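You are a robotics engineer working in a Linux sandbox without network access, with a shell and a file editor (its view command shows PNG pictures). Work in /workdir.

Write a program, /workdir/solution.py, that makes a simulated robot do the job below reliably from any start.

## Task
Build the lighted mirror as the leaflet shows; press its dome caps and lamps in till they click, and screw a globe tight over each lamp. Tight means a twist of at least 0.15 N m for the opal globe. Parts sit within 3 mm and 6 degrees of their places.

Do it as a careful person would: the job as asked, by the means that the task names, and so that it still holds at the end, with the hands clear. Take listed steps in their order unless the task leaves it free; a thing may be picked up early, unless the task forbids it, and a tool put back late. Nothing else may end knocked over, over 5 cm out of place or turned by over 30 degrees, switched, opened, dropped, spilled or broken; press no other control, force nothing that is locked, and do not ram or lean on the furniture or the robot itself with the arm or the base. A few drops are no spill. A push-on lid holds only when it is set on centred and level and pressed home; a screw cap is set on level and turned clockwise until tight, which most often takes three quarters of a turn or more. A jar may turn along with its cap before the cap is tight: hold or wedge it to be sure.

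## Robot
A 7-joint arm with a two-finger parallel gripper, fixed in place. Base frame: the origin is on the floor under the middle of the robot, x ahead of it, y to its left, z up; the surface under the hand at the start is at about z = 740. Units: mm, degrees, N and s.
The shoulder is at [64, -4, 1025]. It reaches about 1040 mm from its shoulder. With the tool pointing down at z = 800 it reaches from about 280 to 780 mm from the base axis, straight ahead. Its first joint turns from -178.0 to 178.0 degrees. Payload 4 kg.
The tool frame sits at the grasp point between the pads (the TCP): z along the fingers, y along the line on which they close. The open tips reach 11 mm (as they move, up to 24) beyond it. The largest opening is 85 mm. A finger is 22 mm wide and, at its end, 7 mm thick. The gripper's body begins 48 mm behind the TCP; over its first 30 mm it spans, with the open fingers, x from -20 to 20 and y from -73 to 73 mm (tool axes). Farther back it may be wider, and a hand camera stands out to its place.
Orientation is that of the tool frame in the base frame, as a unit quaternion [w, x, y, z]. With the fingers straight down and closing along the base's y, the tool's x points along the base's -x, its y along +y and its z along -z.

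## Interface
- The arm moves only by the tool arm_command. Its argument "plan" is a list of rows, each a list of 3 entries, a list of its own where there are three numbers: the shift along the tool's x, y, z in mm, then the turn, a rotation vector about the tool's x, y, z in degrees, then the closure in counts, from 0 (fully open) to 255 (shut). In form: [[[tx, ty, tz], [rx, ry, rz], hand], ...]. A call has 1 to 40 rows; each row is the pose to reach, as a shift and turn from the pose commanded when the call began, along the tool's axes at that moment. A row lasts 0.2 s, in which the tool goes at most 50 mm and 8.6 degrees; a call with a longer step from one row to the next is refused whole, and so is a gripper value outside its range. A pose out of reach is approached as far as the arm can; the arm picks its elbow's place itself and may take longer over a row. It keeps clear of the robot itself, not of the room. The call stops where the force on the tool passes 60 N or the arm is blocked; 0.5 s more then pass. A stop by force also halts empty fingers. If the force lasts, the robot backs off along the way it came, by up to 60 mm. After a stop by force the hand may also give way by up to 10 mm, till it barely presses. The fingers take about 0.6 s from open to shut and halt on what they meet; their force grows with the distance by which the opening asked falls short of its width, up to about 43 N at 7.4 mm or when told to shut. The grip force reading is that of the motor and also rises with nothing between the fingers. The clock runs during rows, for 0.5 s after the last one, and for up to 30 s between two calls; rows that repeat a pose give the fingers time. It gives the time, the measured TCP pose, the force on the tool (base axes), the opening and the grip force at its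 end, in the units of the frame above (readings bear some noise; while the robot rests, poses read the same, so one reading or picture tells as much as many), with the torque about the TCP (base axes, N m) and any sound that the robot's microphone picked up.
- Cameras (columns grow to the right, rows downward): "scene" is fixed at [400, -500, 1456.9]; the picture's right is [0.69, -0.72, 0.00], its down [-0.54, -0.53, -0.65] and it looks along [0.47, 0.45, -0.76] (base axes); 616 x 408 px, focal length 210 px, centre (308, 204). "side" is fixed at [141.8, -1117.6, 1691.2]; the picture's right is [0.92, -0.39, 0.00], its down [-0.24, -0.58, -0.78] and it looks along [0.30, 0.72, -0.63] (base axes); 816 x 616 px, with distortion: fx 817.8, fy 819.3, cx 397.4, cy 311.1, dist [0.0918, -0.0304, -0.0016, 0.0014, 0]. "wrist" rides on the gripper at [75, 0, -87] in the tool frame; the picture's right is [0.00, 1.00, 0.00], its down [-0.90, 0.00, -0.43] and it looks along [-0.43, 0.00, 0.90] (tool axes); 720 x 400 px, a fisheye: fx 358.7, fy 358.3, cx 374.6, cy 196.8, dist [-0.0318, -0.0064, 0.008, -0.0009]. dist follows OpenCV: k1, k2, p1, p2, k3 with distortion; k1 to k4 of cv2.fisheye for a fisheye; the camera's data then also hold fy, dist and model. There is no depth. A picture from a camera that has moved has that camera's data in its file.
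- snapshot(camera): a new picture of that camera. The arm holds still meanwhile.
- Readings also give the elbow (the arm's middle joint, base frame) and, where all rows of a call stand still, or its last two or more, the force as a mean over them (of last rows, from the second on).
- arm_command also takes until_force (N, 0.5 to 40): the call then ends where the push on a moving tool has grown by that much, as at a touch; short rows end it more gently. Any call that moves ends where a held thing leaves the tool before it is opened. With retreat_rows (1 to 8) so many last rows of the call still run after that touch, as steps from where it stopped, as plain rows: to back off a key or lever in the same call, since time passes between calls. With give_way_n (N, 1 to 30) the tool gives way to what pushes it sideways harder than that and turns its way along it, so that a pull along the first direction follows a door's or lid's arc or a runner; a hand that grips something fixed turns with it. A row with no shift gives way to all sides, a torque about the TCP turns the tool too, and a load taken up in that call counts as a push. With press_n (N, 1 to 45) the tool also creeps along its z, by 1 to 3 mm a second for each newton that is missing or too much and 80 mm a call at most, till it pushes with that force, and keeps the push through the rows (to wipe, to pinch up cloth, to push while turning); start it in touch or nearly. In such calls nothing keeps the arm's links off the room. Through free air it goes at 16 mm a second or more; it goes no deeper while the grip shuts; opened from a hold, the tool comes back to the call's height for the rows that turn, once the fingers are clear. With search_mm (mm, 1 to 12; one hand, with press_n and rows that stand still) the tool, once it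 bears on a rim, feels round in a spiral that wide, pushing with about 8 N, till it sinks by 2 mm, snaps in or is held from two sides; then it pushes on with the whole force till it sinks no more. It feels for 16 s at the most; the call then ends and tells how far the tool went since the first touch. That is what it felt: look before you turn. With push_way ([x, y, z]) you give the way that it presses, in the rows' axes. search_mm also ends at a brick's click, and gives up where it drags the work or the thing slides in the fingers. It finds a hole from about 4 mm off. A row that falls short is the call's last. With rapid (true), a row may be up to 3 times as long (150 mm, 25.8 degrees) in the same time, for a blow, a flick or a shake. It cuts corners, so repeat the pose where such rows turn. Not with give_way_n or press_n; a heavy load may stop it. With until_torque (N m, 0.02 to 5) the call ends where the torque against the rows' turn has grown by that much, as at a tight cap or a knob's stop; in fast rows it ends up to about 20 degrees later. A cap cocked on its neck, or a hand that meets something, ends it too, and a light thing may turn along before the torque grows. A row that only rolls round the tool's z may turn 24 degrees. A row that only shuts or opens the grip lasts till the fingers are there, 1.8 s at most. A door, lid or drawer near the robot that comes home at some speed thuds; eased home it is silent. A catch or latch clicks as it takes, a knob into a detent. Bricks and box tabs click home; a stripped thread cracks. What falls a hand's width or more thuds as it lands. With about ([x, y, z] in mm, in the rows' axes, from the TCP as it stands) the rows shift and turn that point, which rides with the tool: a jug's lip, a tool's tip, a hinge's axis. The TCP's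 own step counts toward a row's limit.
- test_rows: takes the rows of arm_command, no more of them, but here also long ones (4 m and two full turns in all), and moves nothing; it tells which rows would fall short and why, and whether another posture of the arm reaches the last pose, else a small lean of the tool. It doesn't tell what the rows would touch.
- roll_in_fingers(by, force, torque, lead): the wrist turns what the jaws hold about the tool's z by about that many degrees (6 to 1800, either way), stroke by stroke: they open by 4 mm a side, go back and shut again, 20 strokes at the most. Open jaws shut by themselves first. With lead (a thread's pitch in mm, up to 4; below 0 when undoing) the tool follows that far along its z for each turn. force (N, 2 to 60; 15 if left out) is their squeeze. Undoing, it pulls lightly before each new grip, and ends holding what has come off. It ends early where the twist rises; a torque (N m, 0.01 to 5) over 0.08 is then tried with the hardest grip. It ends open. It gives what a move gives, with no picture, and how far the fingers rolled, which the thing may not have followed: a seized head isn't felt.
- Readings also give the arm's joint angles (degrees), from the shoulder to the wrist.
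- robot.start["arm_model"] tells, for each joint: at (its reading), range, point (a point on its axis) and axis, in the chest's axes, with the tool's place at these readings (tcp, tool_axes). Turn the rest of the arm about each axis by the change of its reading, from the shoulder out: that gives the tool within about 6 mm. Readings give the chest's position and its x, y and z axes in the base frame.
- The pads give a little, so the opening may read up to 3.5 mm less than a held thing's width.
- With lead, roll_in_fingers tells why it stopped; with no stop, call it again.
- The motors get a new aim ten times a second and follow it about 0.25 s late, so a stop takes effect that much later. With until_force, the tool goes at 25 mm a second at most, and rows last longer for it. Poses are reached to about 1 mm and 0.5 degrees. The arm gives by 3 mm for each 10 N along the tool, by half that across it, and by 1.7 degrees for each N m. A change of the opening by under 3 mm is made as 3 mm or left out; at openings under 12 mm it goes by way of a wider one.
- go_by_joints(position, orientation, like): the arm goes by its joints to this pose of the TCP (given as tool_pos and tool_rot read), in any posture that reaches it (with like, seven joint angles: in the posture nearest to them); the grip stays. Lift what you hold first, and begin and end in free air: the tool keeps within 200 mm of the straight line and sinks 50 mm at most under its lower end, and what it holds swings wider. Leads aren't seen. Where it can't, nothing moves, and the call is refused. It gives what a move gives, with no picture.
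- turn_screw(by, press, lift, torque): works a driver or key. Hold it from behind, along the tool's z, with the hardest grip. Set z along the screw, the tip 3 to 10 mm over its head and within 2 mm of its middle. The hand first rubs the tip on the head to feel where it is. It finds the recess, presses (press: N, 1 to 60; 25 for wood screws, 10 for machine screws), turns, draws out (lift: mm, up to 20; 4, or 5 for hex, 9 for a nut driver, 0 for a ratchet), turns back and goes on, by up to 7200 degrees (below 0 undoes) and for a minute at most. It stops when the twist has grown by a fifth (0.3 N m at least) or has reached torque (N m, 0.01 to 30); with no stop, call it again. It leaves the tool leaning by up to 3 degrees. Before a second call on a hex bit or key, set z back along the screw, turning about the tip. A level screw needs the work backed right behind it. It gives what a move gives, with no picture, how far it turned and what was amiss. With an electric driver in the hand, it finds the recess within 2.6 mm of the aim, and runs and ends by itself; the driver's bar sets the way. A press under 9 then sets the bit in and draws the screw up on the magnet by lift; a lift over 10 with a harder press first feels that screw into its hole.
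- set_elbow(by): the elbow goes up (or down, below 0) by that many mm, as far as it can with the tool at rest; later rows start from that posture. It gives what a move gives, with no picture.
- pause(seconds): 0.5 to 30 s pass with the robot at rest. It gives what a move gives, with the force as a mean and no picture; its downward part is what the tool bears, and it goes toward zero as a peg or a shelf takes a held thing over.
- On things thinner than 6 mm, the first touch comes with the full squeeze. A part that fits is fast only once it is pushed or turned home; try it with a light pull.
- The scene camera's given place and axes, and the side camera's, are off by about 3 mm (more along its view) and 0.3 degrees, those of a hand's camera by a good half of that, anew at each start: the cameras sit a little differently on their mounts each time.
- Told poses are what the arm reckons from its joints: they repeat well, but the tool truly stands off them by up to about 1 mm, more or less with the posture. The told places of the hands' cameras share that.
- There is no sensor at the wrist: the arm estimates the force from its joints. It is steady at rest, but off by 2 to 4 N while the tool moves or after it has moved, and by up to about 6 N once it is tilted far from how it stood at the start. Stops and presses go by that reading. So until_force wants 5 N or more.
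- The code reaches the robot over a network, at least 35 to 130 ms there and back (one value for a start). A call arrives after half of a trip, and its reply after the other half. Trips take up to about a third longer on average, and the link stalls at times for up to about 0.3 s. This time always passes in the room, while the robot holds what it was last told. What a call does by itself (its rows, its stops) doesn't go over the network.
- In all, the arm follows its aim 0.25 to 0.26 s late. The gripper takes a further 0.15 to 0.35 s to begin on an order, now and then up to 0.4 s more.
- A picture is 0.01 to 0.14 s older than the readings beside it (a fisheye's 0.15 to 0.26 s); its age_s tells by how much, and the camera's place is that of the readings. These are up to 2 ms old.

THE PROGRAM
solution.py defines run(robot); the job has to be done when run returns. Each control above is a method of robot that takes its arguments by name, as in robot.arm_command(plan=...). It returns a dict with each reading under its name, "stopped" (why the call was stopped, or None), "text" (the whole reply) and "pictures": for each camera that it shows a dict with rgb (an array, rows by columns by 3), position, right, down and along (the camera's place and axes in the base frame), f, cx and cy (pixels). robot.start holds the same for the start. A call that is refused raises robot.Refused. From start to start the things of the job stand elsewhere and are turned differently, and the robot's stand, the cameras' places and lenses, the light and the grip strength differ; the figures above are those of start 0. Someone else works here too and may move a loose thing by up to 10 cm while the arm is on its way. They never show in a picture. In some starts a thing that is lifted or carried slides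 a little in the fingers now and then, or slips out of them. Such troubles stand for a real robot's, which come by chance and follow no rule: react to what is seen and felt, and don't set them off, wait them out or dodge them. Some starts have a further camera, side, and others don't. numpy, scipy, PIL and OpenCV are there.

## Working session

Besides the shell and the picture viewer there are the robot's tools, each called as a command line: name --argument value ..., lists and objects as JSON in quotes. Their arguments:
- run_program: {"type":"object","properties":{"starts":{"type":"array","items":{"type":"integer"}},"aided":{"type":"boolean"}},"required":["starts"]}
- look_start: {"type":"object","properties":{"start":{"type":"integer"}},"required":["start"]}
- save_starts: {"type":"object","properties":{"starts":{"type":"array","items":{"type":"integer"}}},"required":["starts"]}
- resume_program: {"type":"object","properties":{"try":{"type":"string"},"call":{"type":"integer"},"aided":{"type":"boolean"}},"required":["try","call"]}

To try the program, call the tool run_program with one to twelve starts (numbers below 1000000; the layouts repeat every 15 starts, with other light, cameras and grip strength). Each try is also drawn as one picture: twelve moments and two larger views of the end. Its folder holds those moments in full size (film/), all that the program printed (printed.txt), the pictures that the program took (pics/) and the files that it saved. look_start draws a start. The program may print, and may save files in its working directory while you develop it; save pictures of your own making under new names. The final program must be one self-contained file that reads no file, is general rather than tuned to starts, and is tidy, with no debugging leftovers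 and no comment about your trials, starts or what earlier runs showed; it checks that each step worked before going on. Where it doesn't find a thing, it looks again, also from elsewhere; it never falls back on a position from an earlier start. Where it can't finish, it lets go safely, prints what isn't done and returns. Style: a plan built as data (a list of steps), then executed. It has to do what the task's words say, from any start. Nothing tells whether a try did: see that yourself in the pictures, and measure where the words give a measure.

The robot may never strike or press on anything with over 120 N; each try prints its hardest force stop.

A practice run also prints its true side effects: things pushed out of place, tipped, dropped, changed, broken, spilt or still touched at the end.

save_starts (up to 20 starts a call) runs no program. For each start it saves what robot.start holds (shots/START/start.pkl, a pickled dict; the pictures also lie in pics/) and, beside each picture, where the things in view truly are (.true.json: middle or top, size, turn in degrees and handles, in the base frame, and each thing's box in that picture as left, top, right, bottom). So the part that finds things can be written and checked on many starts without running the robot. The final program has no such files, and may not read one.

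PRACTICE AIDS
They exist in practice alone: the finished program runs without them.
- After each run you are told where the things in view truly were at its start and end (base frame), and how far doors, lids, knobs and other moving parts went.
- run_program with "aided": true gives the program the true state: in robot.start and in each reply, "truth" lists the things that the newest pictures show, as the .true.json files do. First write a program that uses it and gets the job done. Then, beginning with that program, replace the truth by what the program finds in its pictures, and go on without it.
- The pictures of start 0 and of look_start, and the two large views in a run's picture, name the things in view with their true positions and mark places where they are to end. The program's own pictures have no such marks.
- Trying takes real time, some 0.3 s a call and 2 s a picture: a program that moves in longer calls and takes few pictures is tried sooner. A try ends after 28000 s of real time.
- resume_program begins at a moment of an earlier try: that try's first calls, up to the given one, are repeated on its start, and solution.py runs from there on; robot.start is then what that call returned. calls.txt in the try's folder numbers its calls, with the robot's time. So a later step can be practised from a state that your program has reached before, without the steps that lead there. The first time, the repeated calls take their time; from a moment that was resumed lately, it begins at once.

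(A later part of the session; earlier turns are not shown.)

View /workdir/v/a.png

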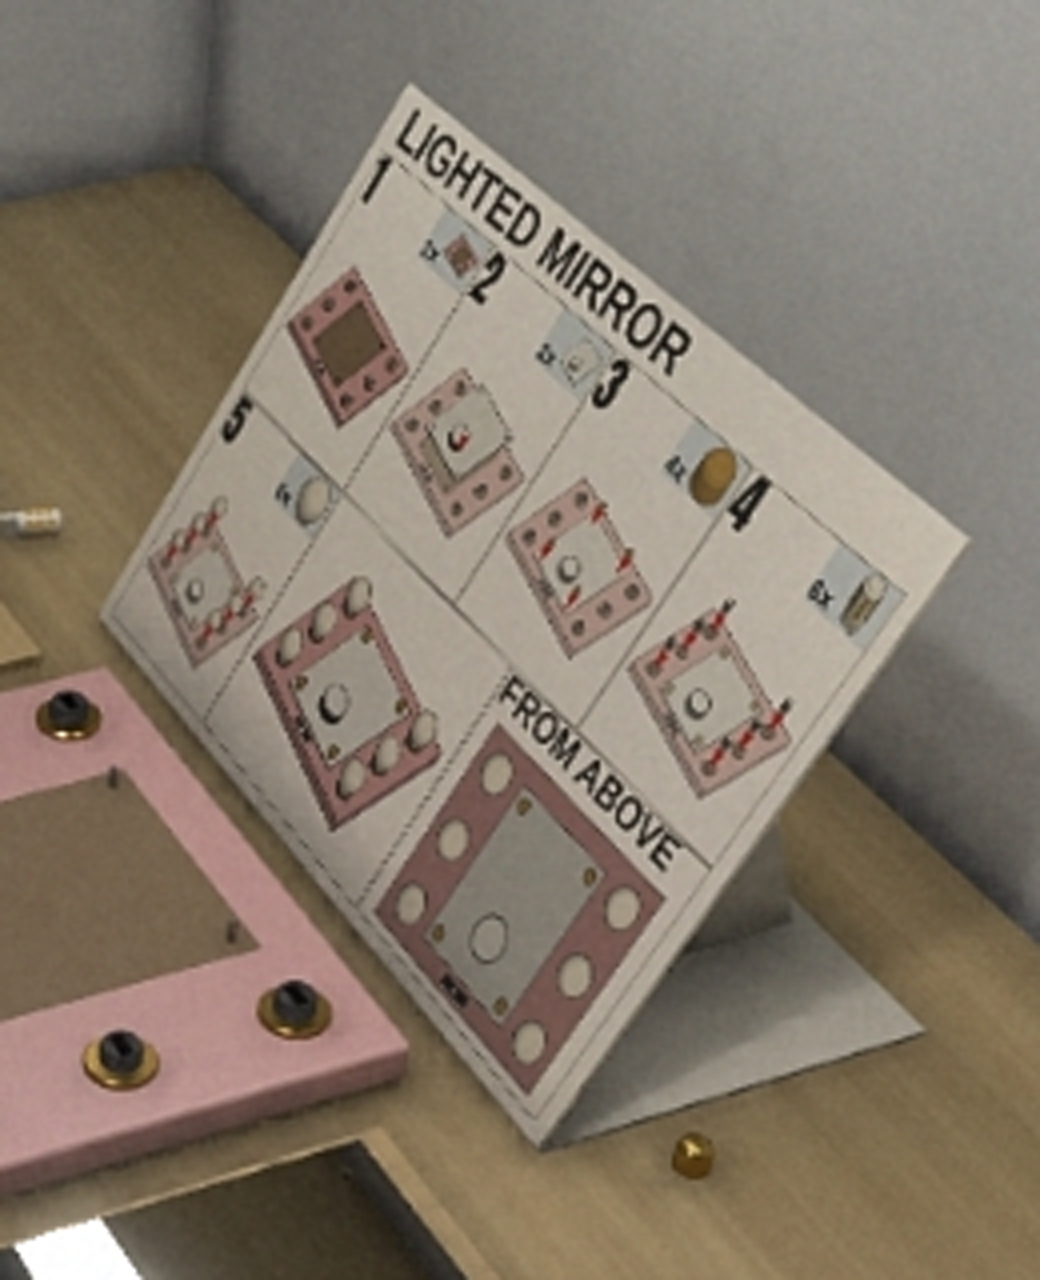

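```bash
cd /workdir; cat > t/b.py <<'E'
import cv2, numpy as np
for g in range(3):
    ims=[cv2.imread(f'shots/{i}/pics/000_side.png') for i in range(g*6,min(15,g*6+6))]
    print([i.shape for i in ims])
    ims=[cv2.resize(i,(816,616)) for i in ims]
    while len(ims)<6: ims.append(np.zeros_like(ims[0]))
    cv2.imwrite(f'v/side{g}.png',np.vstack([np.hstack(ims[k*2:k*2+2]) for k in range(3)]))
E
python3 t/b.py; for i in $(seq 0 14); do cat shots/$i/pics/000_wrist.json; echo; done;  for i in $(seq 0 14); do cat shots/$i/pics/000_scene.json; echo; done; for i in $(seq 0 14); do cat shots/$i/pics/000_side.json; echo; done
```

```text
[(616, 816, 3), (616, 816, 3), (616, 816, 3), (616, 816, 3), (616, 816, 3), (616, 816, 3)]
[(616, 816, 3), (616, 816, 3), (616, 816, 3), (616, 816, 3), (616, 816, 3), (616, 816, 3)]
[(616, 816, 3), (616, 816, 3), (616, 816, 3)]
{"position": [226.4, 317.9, 1170.7], "right": [-0.0001, 1.0, -0.0015], "down": [0.9021, 0.0007, 0.4317], "along": [0.4317, -0.0013, -0.9021], "f": 358.7, "cx": 374.6, "cy": 196.8, "fy": 358.3, "dist": [-0.0318, -0.0064, 0.008, -0.0009], "model": "fisheye", "age_s": 0.243}
{"position": [384.6, -52.2, 1107.8], "right": [-0.0013, 1.0, 0.0012], "down": [0.9021, 0.0006, 0.4314], "along": [0.4314, 0.0017, -0.9021], "f": 358.7, "cx": 374.6, "cy": 196.8, "fy": 358.3, "dist": [-0.0318, -0.0064, 0.008, -0.0009], "model": "fisheye", "age_s": 0.226}
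{"position": [397.6, -111.2, 1115.1], "right": [0.002, 1.0, 0.0003], "down": [0.9025, -0.0019, 0.4307], "along": [0.4307, -0.0007, -0.9025], "f": 358.7, "cx": 374.6, "cy": 196.8, "fy": 358.3, "dist": [-0.0318, -0.0064, 0.008, -0.0009], "model": "fisheye", "age_s": 0.26}
{"position": [384.8, -13.3, 1127.8], "right": [-0.0016, 1.0, 0.001], "down": [0.9018, 0.0011, 0.4323], "along": [0.4323, 0.0016, -0.9018], "f": 358.7, "cx": 374.6, "cy": 196.8, "fy": 358.3, "dist": [-0.0318, -0.0064, 0.008, -0.0009], "model": "fisheye", "age_s": 0.199}
{"position": [403.5, -256.7, 1089.9], "right": [0.001, 1.0, -0.0005], "down": [0.9024, -0.0007, 0.4311], "along": [0.4311, -0.0009, -0.9024], "f": 358.7, "cx": 374.6, "cy": 196.8, "fy": 358.3, "dist": [-0.0318, -0.0064, 0.008, -0.0009], "model": "fisheye", "age_s": 0.183}
{"position": [166.3, -387.0, 1142.0], "right": [0.0008, 1.0, 0.0007], "down": [0.9025, -0.001, 0.4306], "along": [0.4306, 0.0002, -0.9025], "f": 358.7, "cx": 374.6, "cy": 196.8, "fy": 358.3, "dist": [-0.0318, -0.0064, 0.008, -0.0009], "model": "fisheye", "age_s": 0.178}
{"position": [275.7, -296.6, 1171.9], "right": [0.0031, 1.0, 0.0017], "down": [0.9028, -0.0034, 0.4302], "along": [0.4302, 0.0002, -0.9028], "f": 358.7, "cx": 374.6, "cy": 196.8, "fy": 358.3, "dist": [-0.0318, -0.0064, 0.008, -0.0009], "model": "fisheye", "age_s": 0.205}
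{"position": [440.2, 171.3, 1088.5], "right": [-0.0008, 1.0, 0.0006], "down": [0.9019, 0.0005, 0.432], "along": [0.432, 0.0009, -0.9019], "f": 358.7, "cx": 374.6, "cy": 196.8, "fy": 358.3, "dist": [-0.0318, -0.0064, 0.008, -0.0009], "model": "fisheye", "age_s": 0.238}
{"position": [189.7, 347.6, 1159.1], "right": [-0.0015, 1.0, 0.0004], "down": [0.9021, 0.0012, 0.4314], "along": [0.4314, 0.0009, -0.9021], "f": 358.7, "cx": 374.6, "cy": 196.8, "fy": 358.3, "dist": [-0.0318, -0.0064, 0.008, -0.0009], "model": "fisheye", "age_s": 0.206}
{"position": [169.8, 342.8, 1154.6], "right": [0.0006, 1.0, -0.0005], "down": [0.9025, -0.0004, 0.4307], "along": [0.4307, -0.0007, -0.9025], "f": 358.7, "cx": 374.6, "cy": 196.8, "fy": 358.3, "dist": [-0.0318, -0.0064, 0.008, -0.0009], "model": "fisheye", "age_s": 0.227}
{"position": [352.5, 167.7, 1136.6], "right": [-0.0005, 1.0, 0.0011], "down": [0.9027, -0.0001, 0.4303], "along": [0.4303, 0.0012, -0.9027], "f": 358.7, "cx": 374.6, "cy": 196.8, "fy": 358.3, "dist": [-0.0318, -0.0064, 0.008, -0.0009], "model": "fisheye", "age_s": 0.244}
{"position": [425.9, -208.7, 1087.8], "right": [0.001, 1.0, 0.0013], "down": [0.903, -0.0015, 0.4296], "along": [0.4296, 0.0007, -0.903], "f": 358.7, "cx": 374.6, "cy": 196.8, "fy": 358.3, "dist": [-0.0318, -0.0064, 0.008, -0.0009], "model": "fisheye", "age_s": 0.181}
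{"position": [241.7, 339.0, 1162.2], "right": [0.0004, 1.0, -0.0004], "down": [0.9026, -0.0002, 0.4304], "along": [0.4304, -0.0006, -0.9026], "f": 358.7, "cx": 374.6, "cy": 196.8, "fy": 358.3, "dist": [-0.0318, -0.0064, 0.008, -0.0009], "model": "fisheye", "age_s": 0.226}
{"position": [350.2, 175.5, 1149.5], "right": [0.0002, 1.0, -0.0006], "down": [0.9033, 0.0, 0.429], "along": [0.429, -0.0006, -0.9033], "f": 358.7, "cx": 374.6, "cy": 196.8, "fy": 358.3, "dist": [-0.0318, -0.0064, 0.008, -0.0009], "model": "fisheye", "age_s": 0.211}
{"position": [401.3, 262.0, 1099.0], "right": [0.0012, 1.0, 0.0012], "down": [0.9027, -0.0016, 0.4302], "along": [0.4302, 0.0006, -0.9027], "f": 358.7, "cx": 374.6, "cy": 196.8, "fy": 358.3, "dist": [-0.0318, -0.0064, 0.008, -0.0009], "model": "fisheye", "age_s": 0.186}
{"position": [400.0, -500.0, 1456.9], "right": [0.6943, -0.7197, 0.0], "down": [-0.5449, -0.5256, -0.6533], "along": [0.4702, 0.4536, -0.7571], "f": 210.0, "cx": 308.0, "cy": 204.0, "age_s": 0.046}
{"position": [50.0, -650.0, 1296.9], "right": [0.5316, -0.847, 0.0], "down": [-0.3764, -0.2362, -0.8958], "along": [0.7588, 0.4762, -0.4444], "f": 290.6, "cx": 308.0, "cy": 204.0, "age_s": 0.094}
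{"position": [220.0, 500.0, 1296.9], "right": [-0.8405, -0.5418, 0.0], "down": [-0.3632, 0.5634, -0.742], "along": [0.4021, -0.6237, -0.6704], "f": 265.5, "cx": 308.0, "cy": 204.0, "age_s": 0.084}
{"position": [400.0, -650.0, 1296.9], "right": [0.8139, -0.5811, 0.0], "down": [-0.4258, -0.5964, -0.6805], "along": [0.3954, 0.5538, -0.7327], "f": 267.6, "cx": 308.0, "cy": 204.0, "age_s": 0.084}
{"position": [50.0, -500.0, 1456.9], "right": [0.1315, -0.9913, 0.0], "down": [-0.7418, -0.0984, -0.6634], "along": [0.6576, 0.0872, -0.7483], "f": 273.0, "cx": 308.0, "cy": 204.0, "age_s": 0.12}
{"position": [220.1, -650.0, 1296.9], "right": [0.7366, -0.6763, 0.0], "down": [-0.6042, -0.6581, -0.4493], "along": [0.3039, 0.331, -0.8934], "f": 212.3, "cx": 308.0, "cy": 204.0, "age_s": 0.09}
{"position": [400.0, -500.0, 1456.9], "right": [0.98, -0.1988, 0.0], "down": [-0.1907, -0.9399, -0.2831], "along": [0.0563, 0.2775, -0.9591], "f": 222.7, "cx": 308.0, "cy": 204.0, "age_s": 0.109}
{"position": [400.0, -500.0, 1296.9], "right": [0.6984, -0.7157, 0.0], "down": [-0.6273, -0.6121, -0.4815], "along": [0.3446, 0.3363, -0.8764], "f": 206.4, "cx": 308.0, "cy": 204.0, "age_s": 0.027}
{"position": [400.0, -500.0, 1456.9], "right": [0.9926, -0.1212, 0.0], "down": [-0.0946, -0.7741, -0.626], "along": [0.0759, 0.6214, -0.7798], "f": 241.3, "cx": 308.0, "cy": 204.0, "age_s": 0.103}
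{"position": [400.0, -500.0, 1296.9], "right": [0.8909, -0.4542, 0.0], "down": [-0.3332, -0.6535, -0.6796], "along": [0.3087, 0.6055, -0.7336], "f": 225.6, "cx": 308.0, "cy": 204.0, "age_s": 0.093}
{"position": [220.0, -500.0, 1456.9], "right": [0.3941, -0.9191, 0.0], "down": [-0.6868, -0.2945, -0.6645], "along": [0.6107, 0.2619, -0.7473], "f": 250.2, "cx": 308.0, "cy": 204.0, "age_s": 0.046}
{"position": [220.0, 500.0, 1296.9], "right": [-0.7392, -0.6735, 0.0], "down": [-0.4686, 0.5143, -0.7183], "along": [0.4838, -0.531, -0.6957], "f": 299.5, "cx": 308.0, "cy": 204.0, "age_s": 0.102}
{"position": [400.0, 500.0, 1296.9], "right": [-0.9409, -0.3386, 0.0], "down": [-0.2853, 0.7928, -0.5385], "along": [0.1824, -0.5067, -0.8426], "f": 251.8, "cx": 308.0, "cy": 204.0, "age_s": 0.026}
{"position": [50.0, -500.0, 1456.9], "right": [0.2502, -0.9682, 0.0], "down": [-0.6443, -0.1665, -0.7464], "along": [0.7227, 0.1868, -0.6655], "f": 286.4, "cx": 308.0, "cy": 204.0, "age_s": 0.075}
{"position": [50.0, -500.0, 1456.9], "right": [0.8998, -0.4362, 0.0], "down": [-0.3368, -0.6947, -0.6356], "along": [0.2773, 0.572, -0.772], "f": 294.0, "cx": 308.0, "cy": 204.0, "age_s": 0.09}
{"position": [141.8, -1117.6, 1691.2], "right": [0.9204, -0.391, 0.0], "down": [-0.2449, -0.5764, -0.7796], "along": [0.3048, 0.7176, -0.6263], "f": 817.8, "cx": 397.4, "cy": 311.1, "fy": 819.3, "dist": [0.0918, -0.0304, -0.0016, 0.0014, 0], "model": "radial", "age_s": 0.039}
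{"position": [318.6, 75.4, 1879.2], "right": [-0.6304, -0.7762, 0.0], "down": [-0.752, 0.6108, -0.2478], "along": [0.1923, -0.1562, -0.9688], "f": 749.5, "cx": 397.4, "cy": 311.1, "fy": 750.9, "dist": [0.0918, -0.0304, -0.0016, 0.0014, 0], "model": "radial", "age_s": 0.071}
{"position": [583.1, -205.5, 1886.9], "right": [0.9761, 0.2173, 0.0], "down": [0.2152, -0.9669, -0.1372], "along": [-0.0298, 0.134, -0.9905], "f": 474.0, "cx": 397.4, "cy": 311.1, "fy": 474.9, "dist": [0.0918, -0.0304, -0.0016, 0.0014, 0], "model": "radial", "age_s": 0.101}
{"position": [152.8, 193.1, 2129.8], "right": [-0.6009, -0.7993, 0.0], "down": [-0.7556, 0.568, -0.3262], "along": [0.2608, -0.196, -0.9453], "f": 817.8, "cx": 397.4, "cy": 311.1, "fy": 819.3, "dist": [0.0918, -0.0304, -0.0016, 0.0014, 0], "model": "radial", "age_s": 0.064}
{"position": [124.6, 23.3, 2194.2], "right": [-0.3136, -0.9495, 0.0], "down": [-0.9029, 0.2982, -0.3095], "along": [0.2939, -0.0971, -0.9509], "f": 817.8, "cx": 397.4, "cy": 311.1, "fy": 819.3, "dist": [0.0918, -0.0304, -0.0016, 0.0014, 0], "model": "radial", "age_s": 0.071}
{"position": [456.2, -424.5, 1923.3], "right": [0.517, 0.856, 0.0], "down": [0.8507, -0.5138, -0.1111], "along": [-0.0951, 0.0575, -0.9938], "f": 680.7, "cx": 397.4, "cy": 311.1, "fy": 682.0, "dist": [0.0918, -0.0304, -0.0016, 0.0014, 0], "model": "radial", "age_s": 0.084}
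{"position": [236.7, -878.3, 1306.5], "right": [0.9192, -0.3938, 0.0], "down": [-0.2017, -0.4708, -0.8589], "along": [0.3383, 0.7895, -0.5122], "f": 675.0, "cx": 397.4, "cy": 311.1, "fy": 676.2, "dist": [0.0918, -0.0304, -0.0016, 0.0014, 0], "model": "radial", "age_s": 0.09}
{"position": [-25.6, -785.8, 1435.0], "right": [0.7589, -0.6512, 0.0], "down": [-0.3888, -0.4531, -0.8022], "along": [0.5224, 0.6088, -0.597], "f": 662.8, "cx": 397.4, "cy": 311.1, "fy": 664.1, "dist": [0.0918, -0.0304, -0.0016, 0.0014, 0], "model": "radial", "age_s": 0.041}
{"position": [92.6, -769.0, 1166.5], "right": [0.8751, -0.484, 0.0], "down": [-0.1884, -0.3406, -0.9211], "along": [0.4458, 0.8061, -0.3892], "f": 679.7, "cx": 397.4, "cy": 311.1, "fy": 681.0, "dist": [0.0918, -0.0304, -0.0016, 0.0014, 0], "model": "radial", "age_s": 0.127}
{"position": [4.0, -605.8, 1549.2], "right": [0.788, -0.6157, 0.0], "down": [-0.4225, -0.5407, -0.7275], "along": [0.4479, 0.5732, -0.6861], "f": 633.8, "cx": 397.4, "cy": 311.1, "fy": 635.0, "dist": [0.0918, -0.0304, -0.0016, 0.0014, 0], "model": "radial", "age_s": 0.083}
{"position": [560.8, 158.0, 1889.5], "right": [-0.6878, 0.7259, 0.0], "down": [0.7233, 0.6853, -0.0846], "along": [-0.0614, -0.0582, -0.9964], "f": 526.5, "cx": 397.4, "cy": 311.1, "fy": 527.5, "dist": [0.0918, -0.0304, -0.0016, 0.0014, 0], "model": "radial", "age_s": 0.051}
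{"position": [653.2, 112.2, 1873.6], "right": [-0.1698, 0.9855, 0.0], "down": [0.9824, 0.1692, -0.0796], "along": [-0.0784, -0.0135, -0.9968], "f": 696.3, "cx": 397.4, "cy": 311.1, "fy": 697.6, "dist": [0.0918, -0.0304, -0.0016, 0.0014, 0], "model": "radial", "age_s": 0.084}
{"position": [291.7, -145.4, 1861.5], "right": [0.5695, -0.822, 0.0], "down": [-0.8034, -0.5566, -0.2114], "along": [0.1738, 0.1204, -0.9774], "f": 482.7, "cx": 397.4, "cy": 311.1, "fy": 483.6, "dist": [0.0918, -0.0304, -0.0016, 0.0014, 0], "model": "radial", "age_s": 0.035}
{"position": [320.7, -272.2, 1864.5], "right": [0.7205, -0.6935, 0.0], "down": [-0.6747, -0.7011, -0.2308], "along": [0.16, 0.1663, -0.973], "f": 440.2, "cx": 397.4, "cy": 311.1, "fy": 441.0, "dist": [0.0918, -0.0304, -0.0016, 0.0014, 0], "model": "radial", "age_s": 0.076}
{"position": [297.4, -301.0, 1843.6], "right": [0.7089, -0.7053, 0.0], "down": [-0.6831, -0.6866, -0.2488], "along": [0.1755, 0.1764, -0.9686], "f": 493.8, "cx": 397.4, "cy": 311.1, "fy": 494.8, "dist": [0.0918, -0.0304, -0.0016, 0.0014, 0], "model": "radial", "age_s": 0.084}
```

View /workdir/v/side0.png

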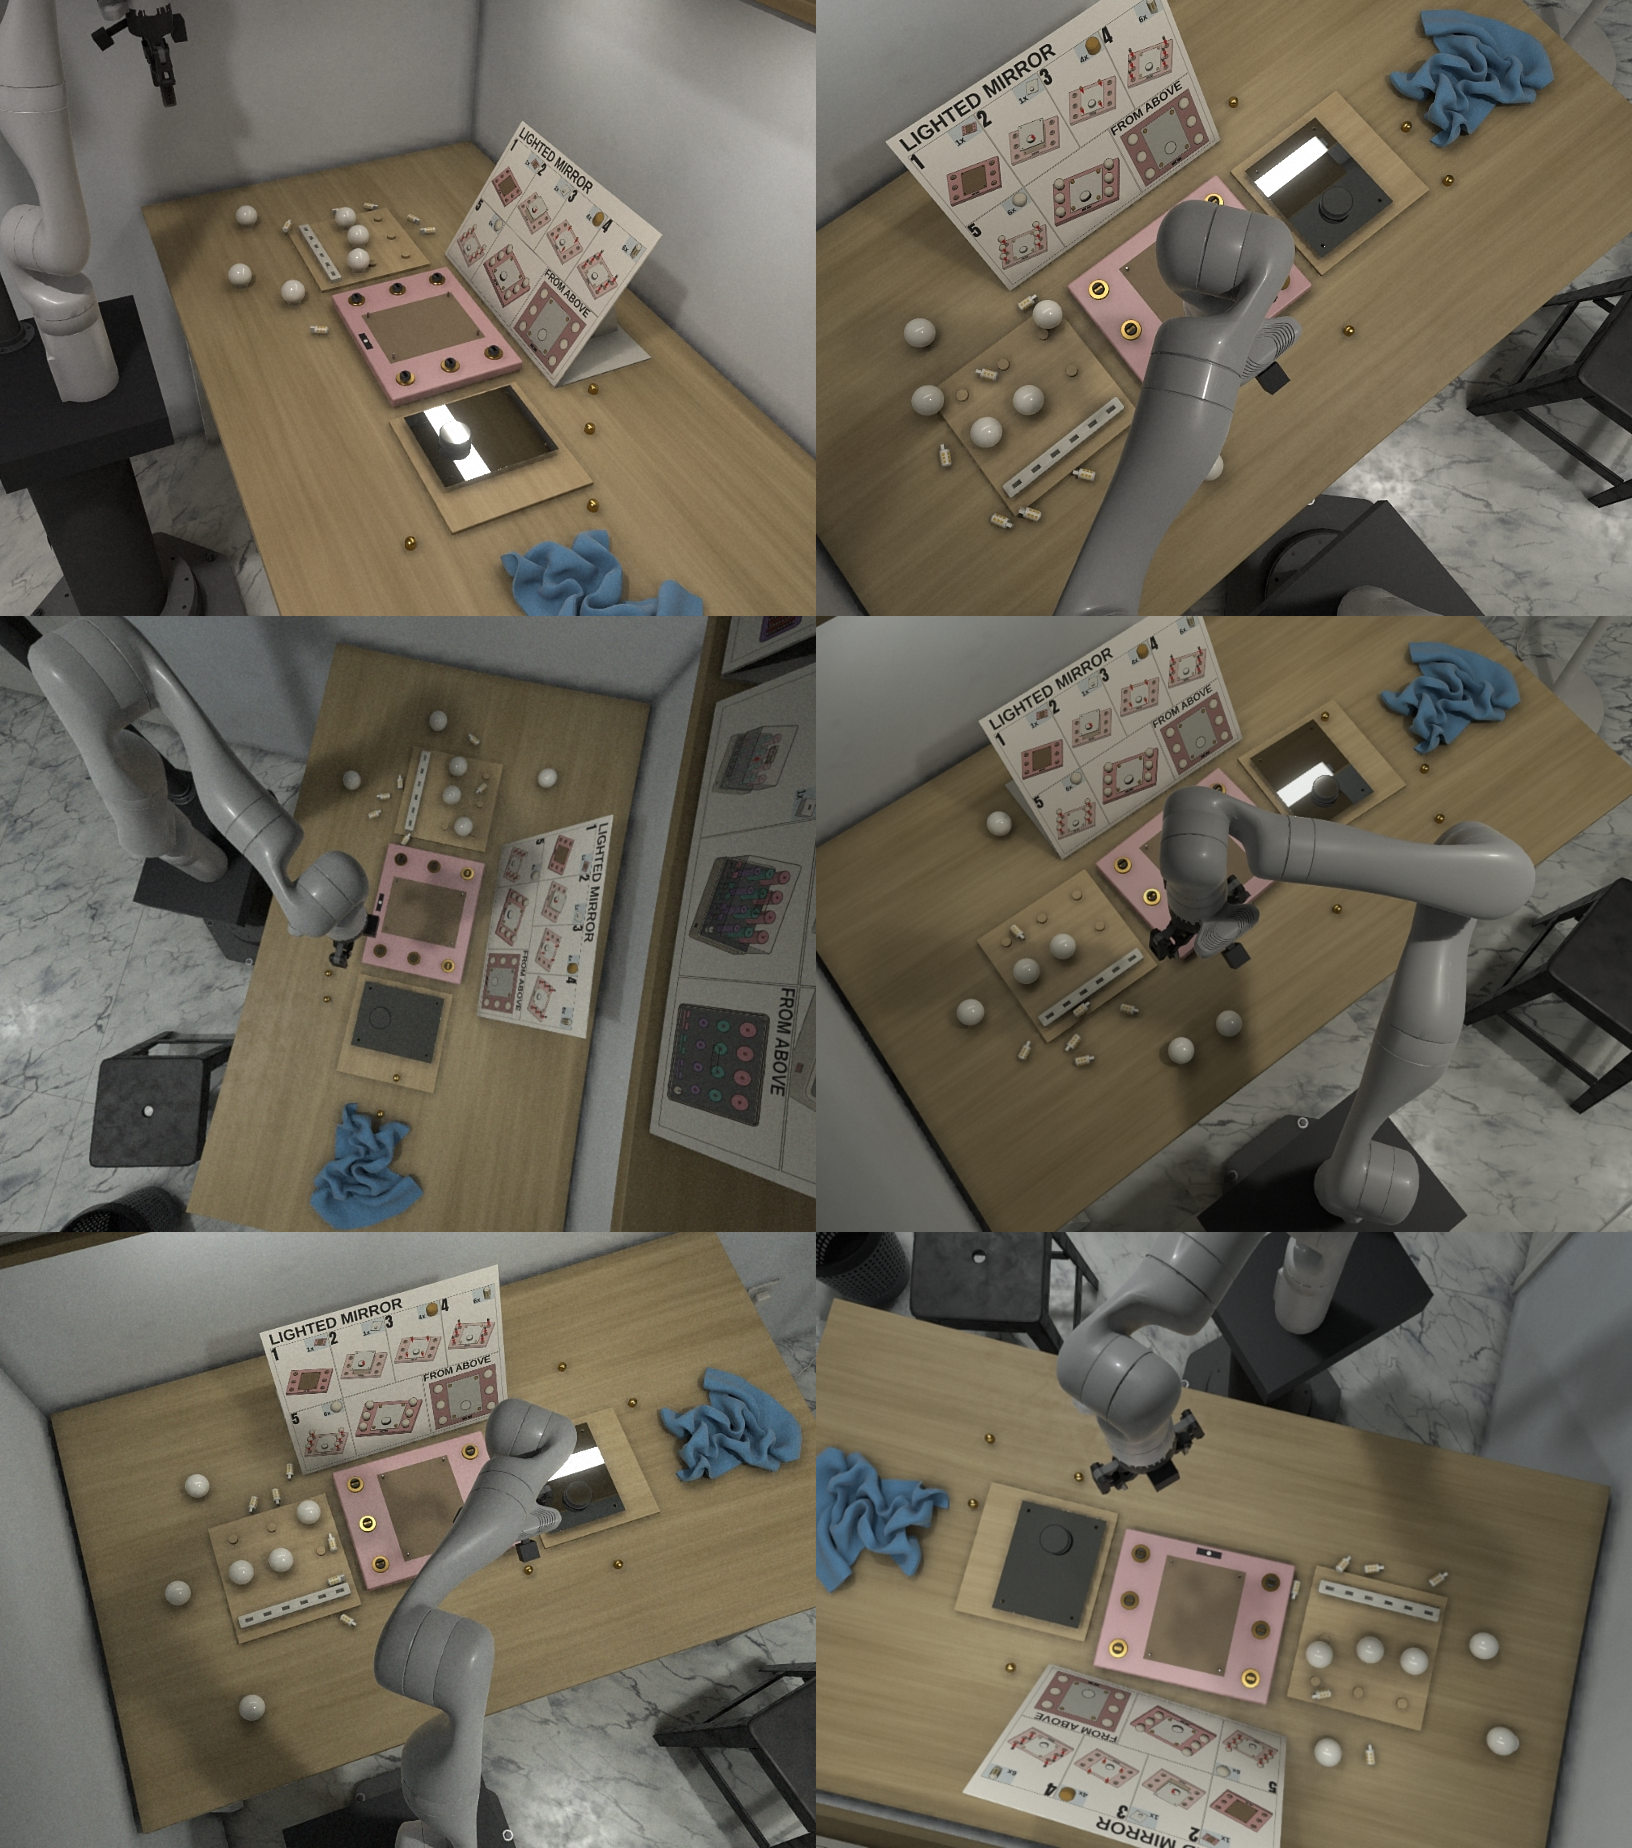

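View /workdir/v/side1.png

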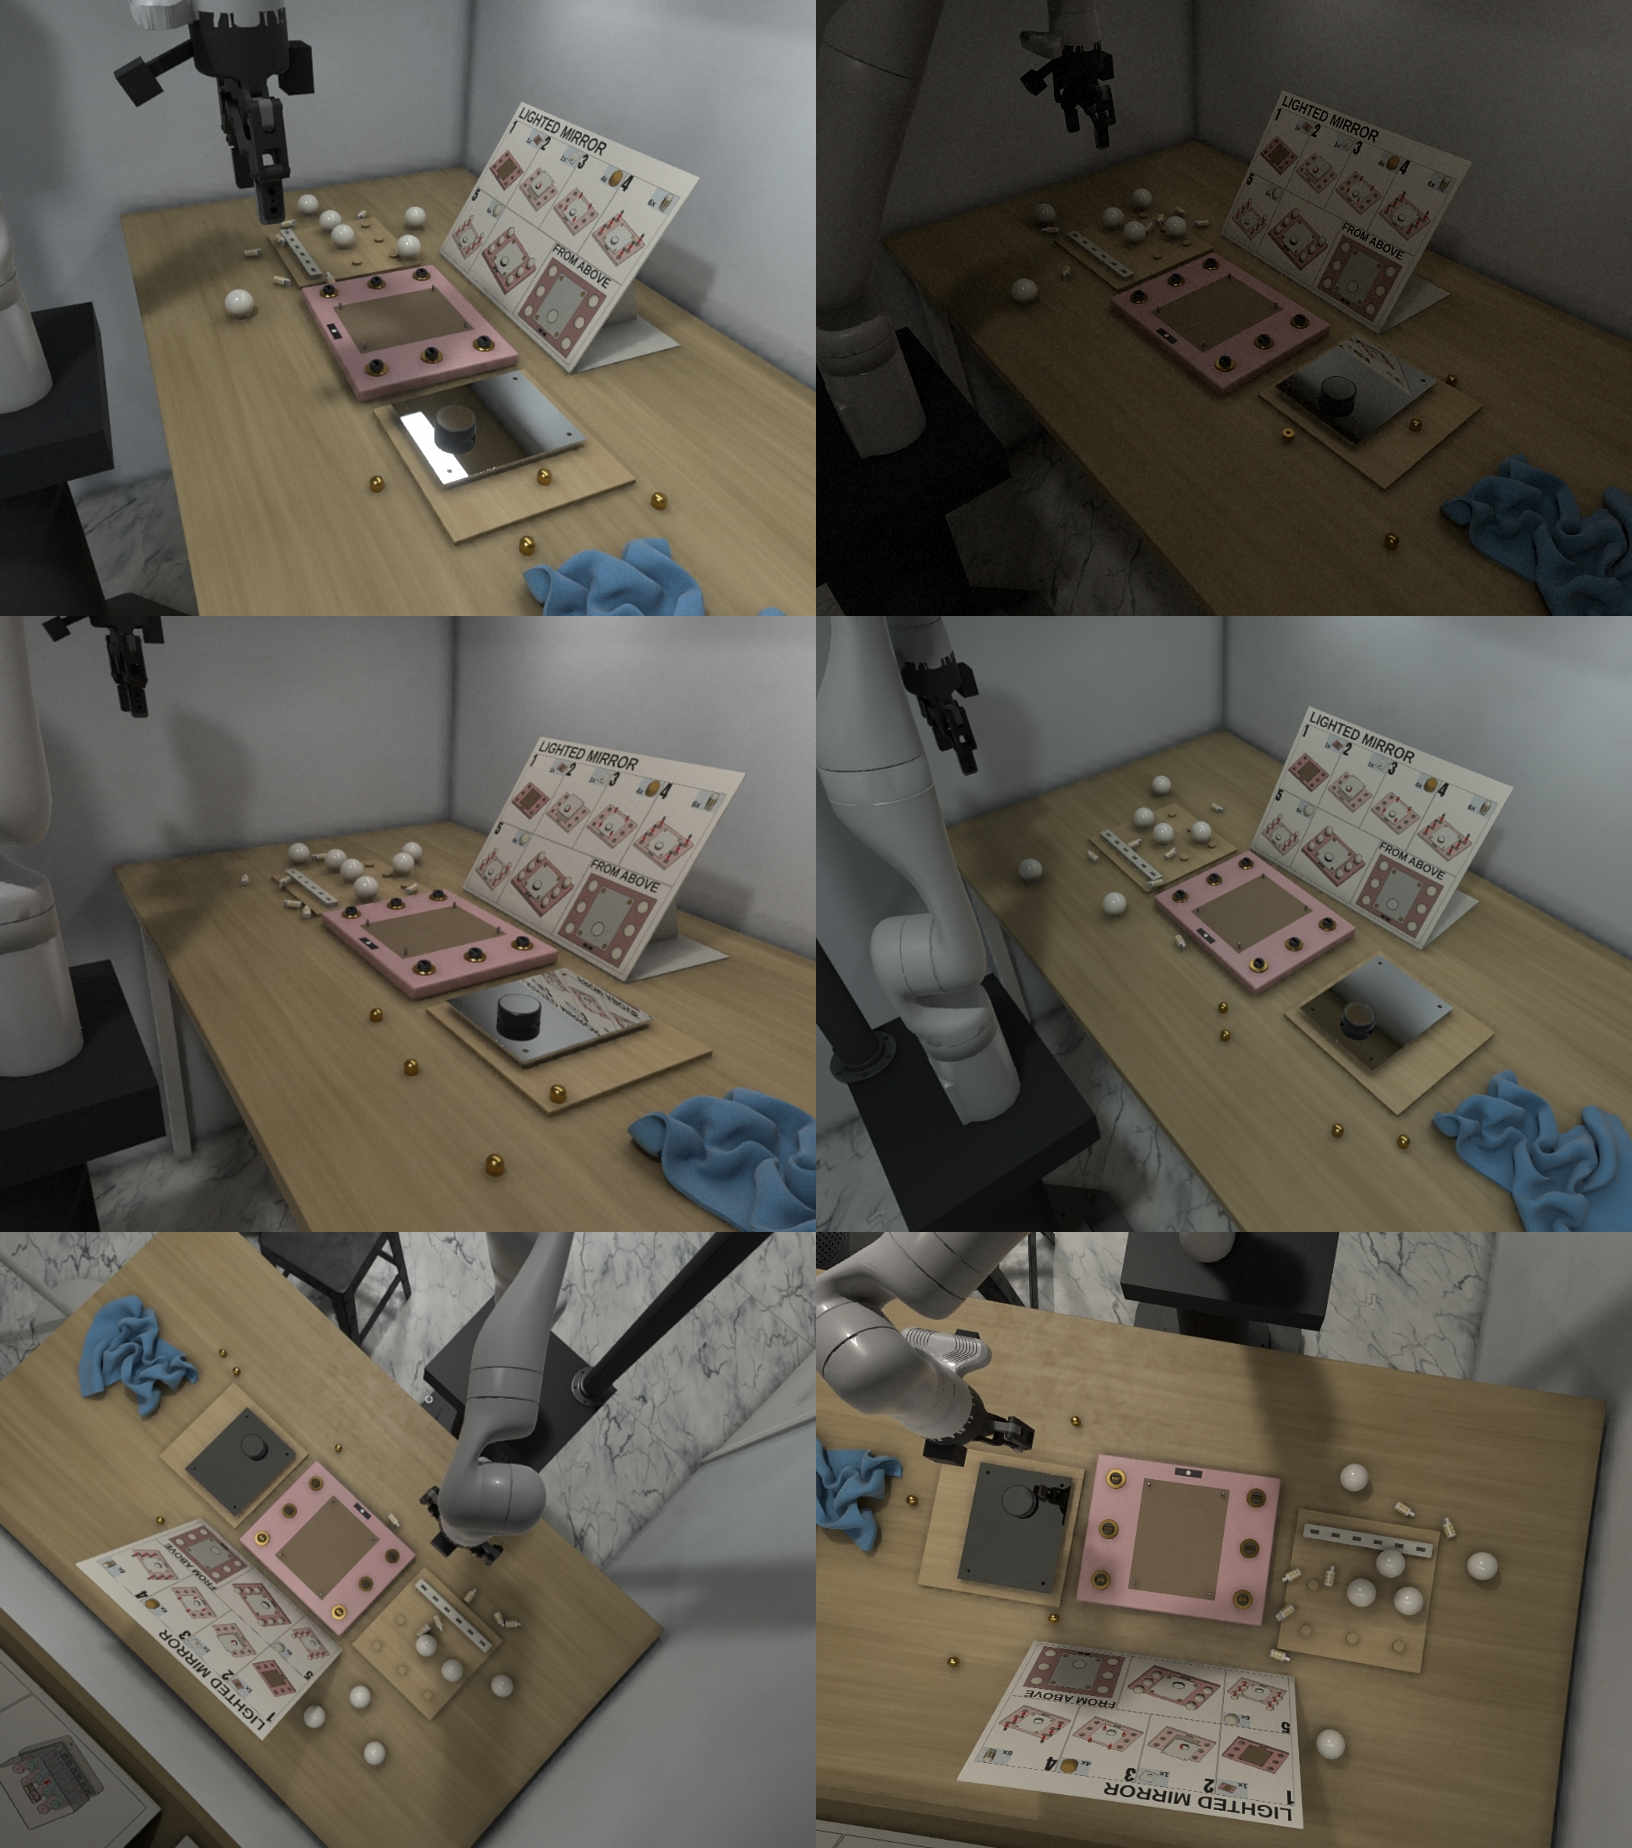

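View /workdir/v/side2.png

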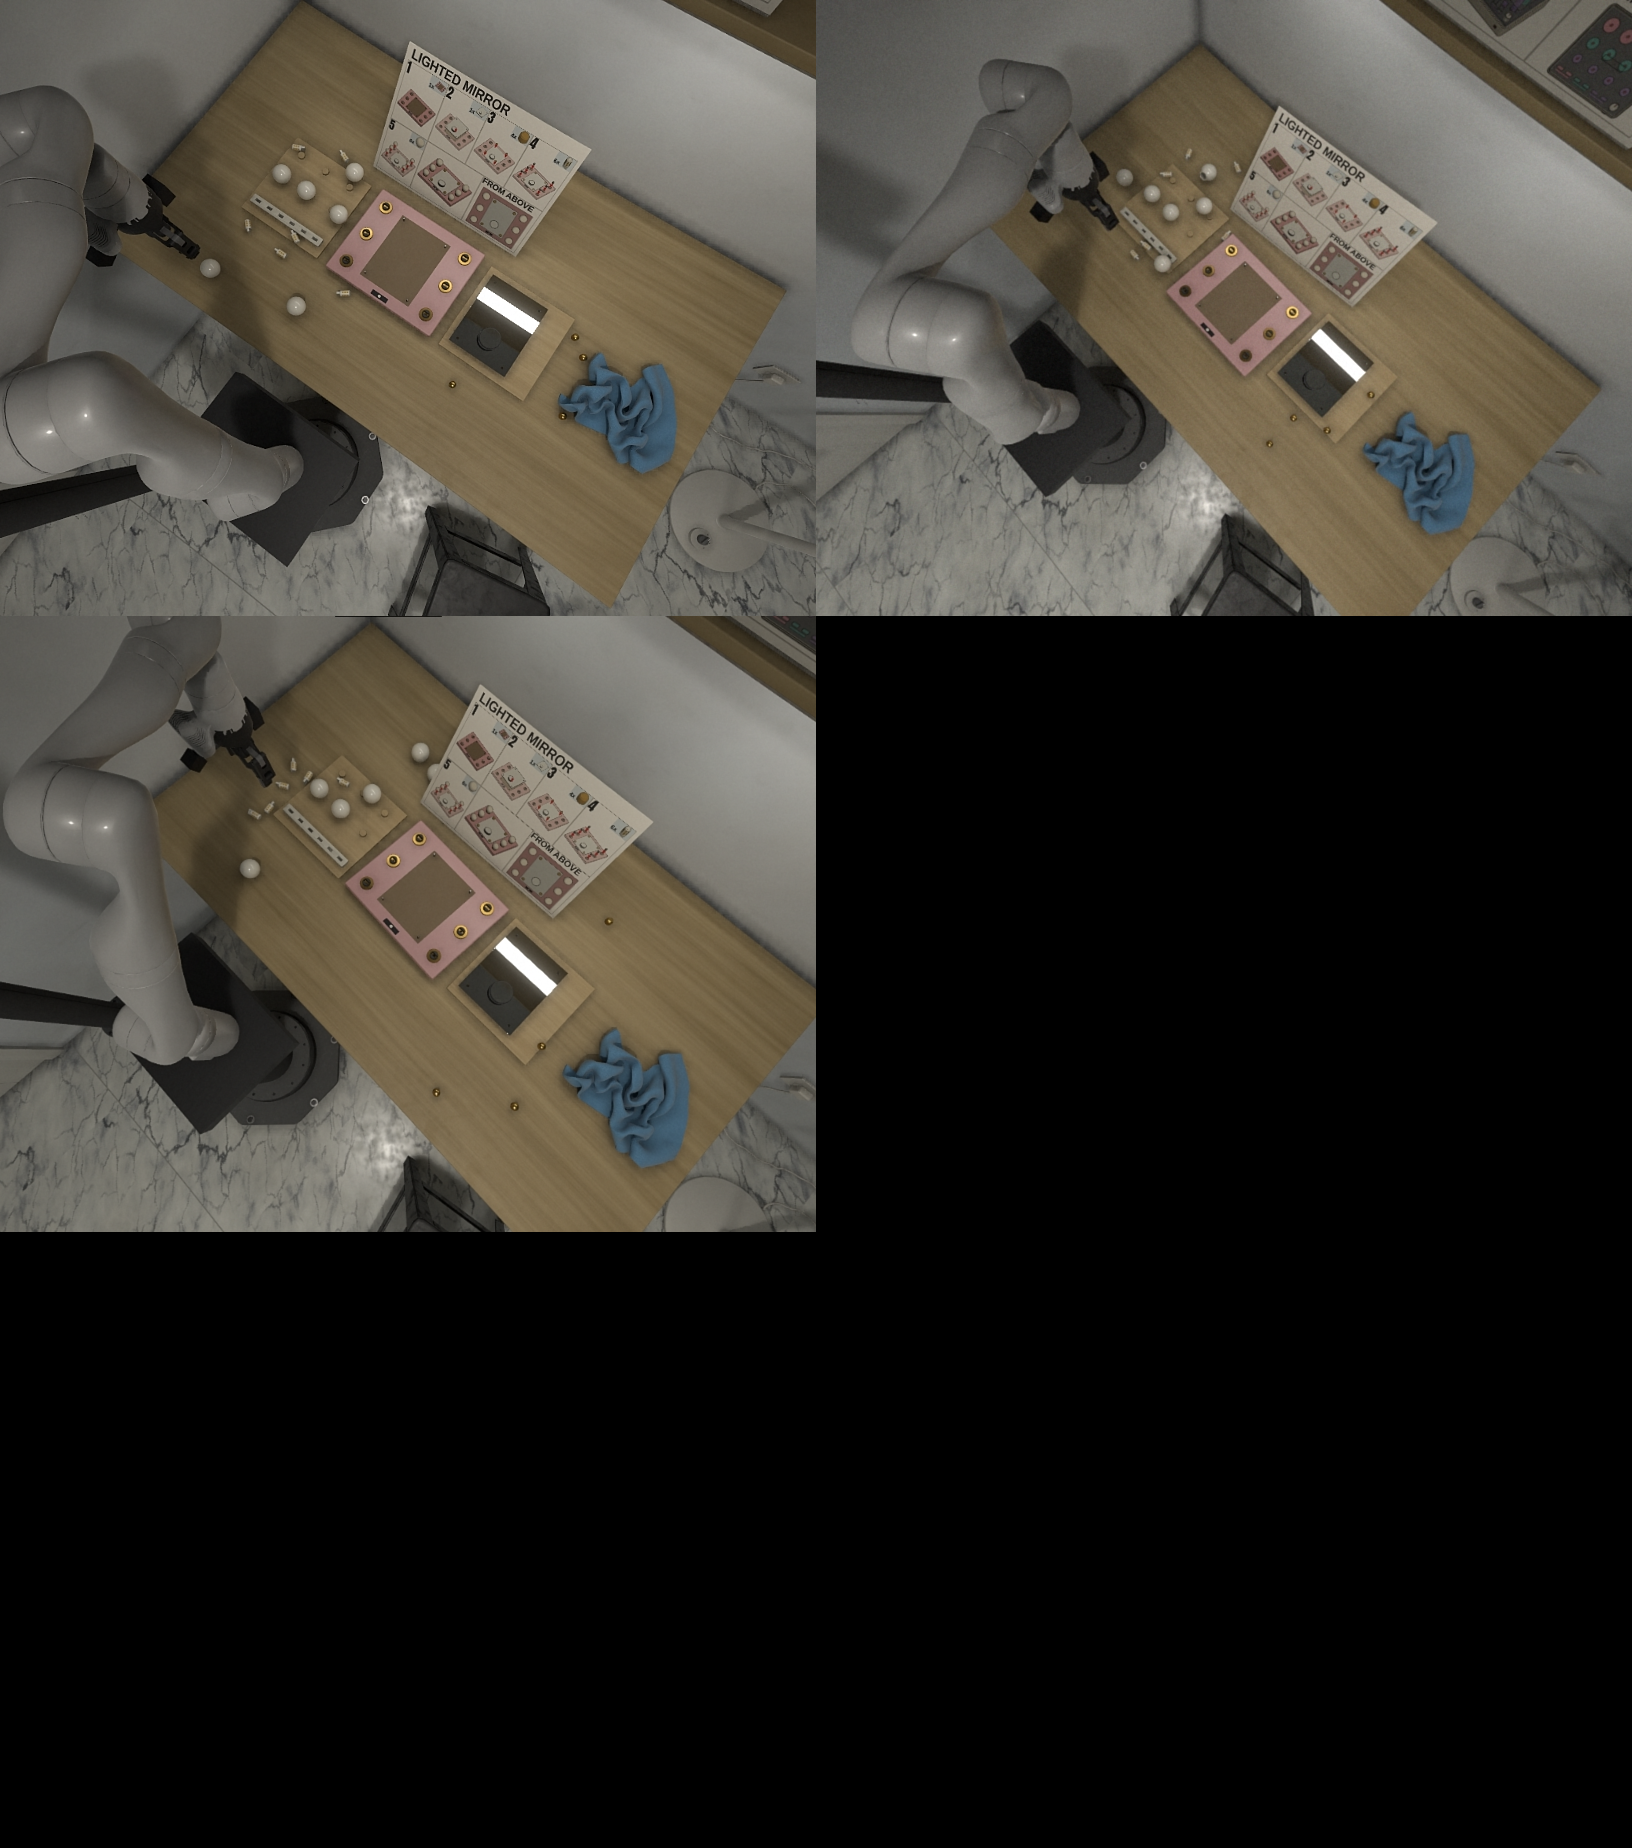

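```bash
cd /workdir; cat > t/base.py <<'E'
import math, pickle, time
import numpy as np, cv2
from scipy.spatial.transform import Rotation as Rot
def qR(q): return Rot.from_quat([q[1],q[2],q[3],q[0]]).as_matrix()
def Rq(R):
    q=Rot.from_matrix(R).as_quat(); return [float(q[3]),float(q[0]),float(q[1]),float(q[2])]
def Rz(a): return Rot.from_euler('z',a,degrees=True).as_matrix()
def Ry(a): return Rot.from_euler('y',a,degrees=True).as_matrix()
def Rx(a): return Rot.from_euler('x',a,degrees=True).as_matrix()
DOWN=np.diag([-1.,1,-1])
class Arm:
    def __init__(s,robot):
        s.r=robot; s.last=robot.start; s.hand=0; s.log=[]; s.n=0
    @property
    def p(s): return np.array(s.last['tool_pos'],float)
    @property
    def R(s): return qR(s.last['tool_rot'])
    def call(s,name,**k):
        t=time.time(); o=getattr(s.r,name)(**k)
        if 'tool_pos' in o: s.last=o
        s.n+=1
        print(s.n,name,{a:b for a,b in k.items() if a!='plan'},len(k.get('plan',[])),'%.1fs'%(time.time()-t),list(o.get('pictures',{})),o.get('time'),o.get('tool_pos'),o.get('force'),o.get('wrist_torque'),o.get('width'),o.get('gripper_force'),o.get('stopped'),o.get('sound'))
        return o
    def rows(s,p,R,step=45,deg=8,hand=None,hold=0):
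        if hand is not None: s.hand=hand
        d=s.R.T@(np.array(p,float)-s.p); rv=np.degrees(Rot.from_matrix(s.R.T@R).as_rotvec())
        n=max(1,math.ceil(np.linalg.norm(d)/step),math.ceil(np.linalg.norm(rv)/deg))
        rows=[[list(d*i/n),list(rv*i/n),s.hand] for i in range(1,n+1)]
        return rows+[rows[-1]]*hold
    def move(s,p,R,step=45,deg=8,hand=None,hold=0,**k):
        return s.call('arm_command',plan=s.rows(p,R,step,deg,hand,hold),**k)
    def snap(s,name,cam='wrist'):
        o=s.call('snapshot',camera=cam)
        pickle.dump(o,open(name+'.pkl','wb'))
        return o
    def look(s,pt,dist,yaw=0,tilt=0):
        # camera axis tilted 'tilt' from the vertical, at dist from pt
        R=Rz(yaw)@Ry(25.5-tilt)@DOWN
        cam=np.array(pt,float)-dist*(R@np.array([-.43,0,.903]))
        return s.move(cam-R@np.array([75,0,-87.]),R)
E
cat > t/e1.py <<'E'
def run(robot):
    a=Arm(robot)
    o=a.move([480,0,1050],DOWN); print(o['text']); print(o.keys())
    a.look([619,-105,760],330); o=a.snap('frame_far'); print(o['text']); print(o.keys())
    a.look([560,-105,760],220); a.snap('frame_mid')
    a.look([540,5,770],170); a.snap('sock')
    a.look([540,5,770],150,tilt=45); a.snap('sock_t')
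    a.look([540,-50,770],150,tilt=45); a.snap('pin_t')
    a.look([595,-370,770],260); a.snap('pane')
    a.look([560,-370,770],200,tilt=45); a.snap('pane_t')
    a.look([421,-501,747],170); a.snap('cap')
    a.look([421,-501,747],155,tilt=35); a.snap('cap_t')
    a.move([450,-250,950],DOWN)
    a.look([451,-26,747],170); a.snap('lamp')
    a.look([451,-26,747],160,tilt=35); a.snap('lamp_t')
    a.look([600,200,760],300); a.snap('tray')
    a.look([520,280,760],180,tilt=35); a.snap('tray_t')
    a.look([622,338,747],190,tilt=10); a.snap('lamp2')
E
cat t/base.py t/e1.py > solution.py
```

```text
(no output)
```

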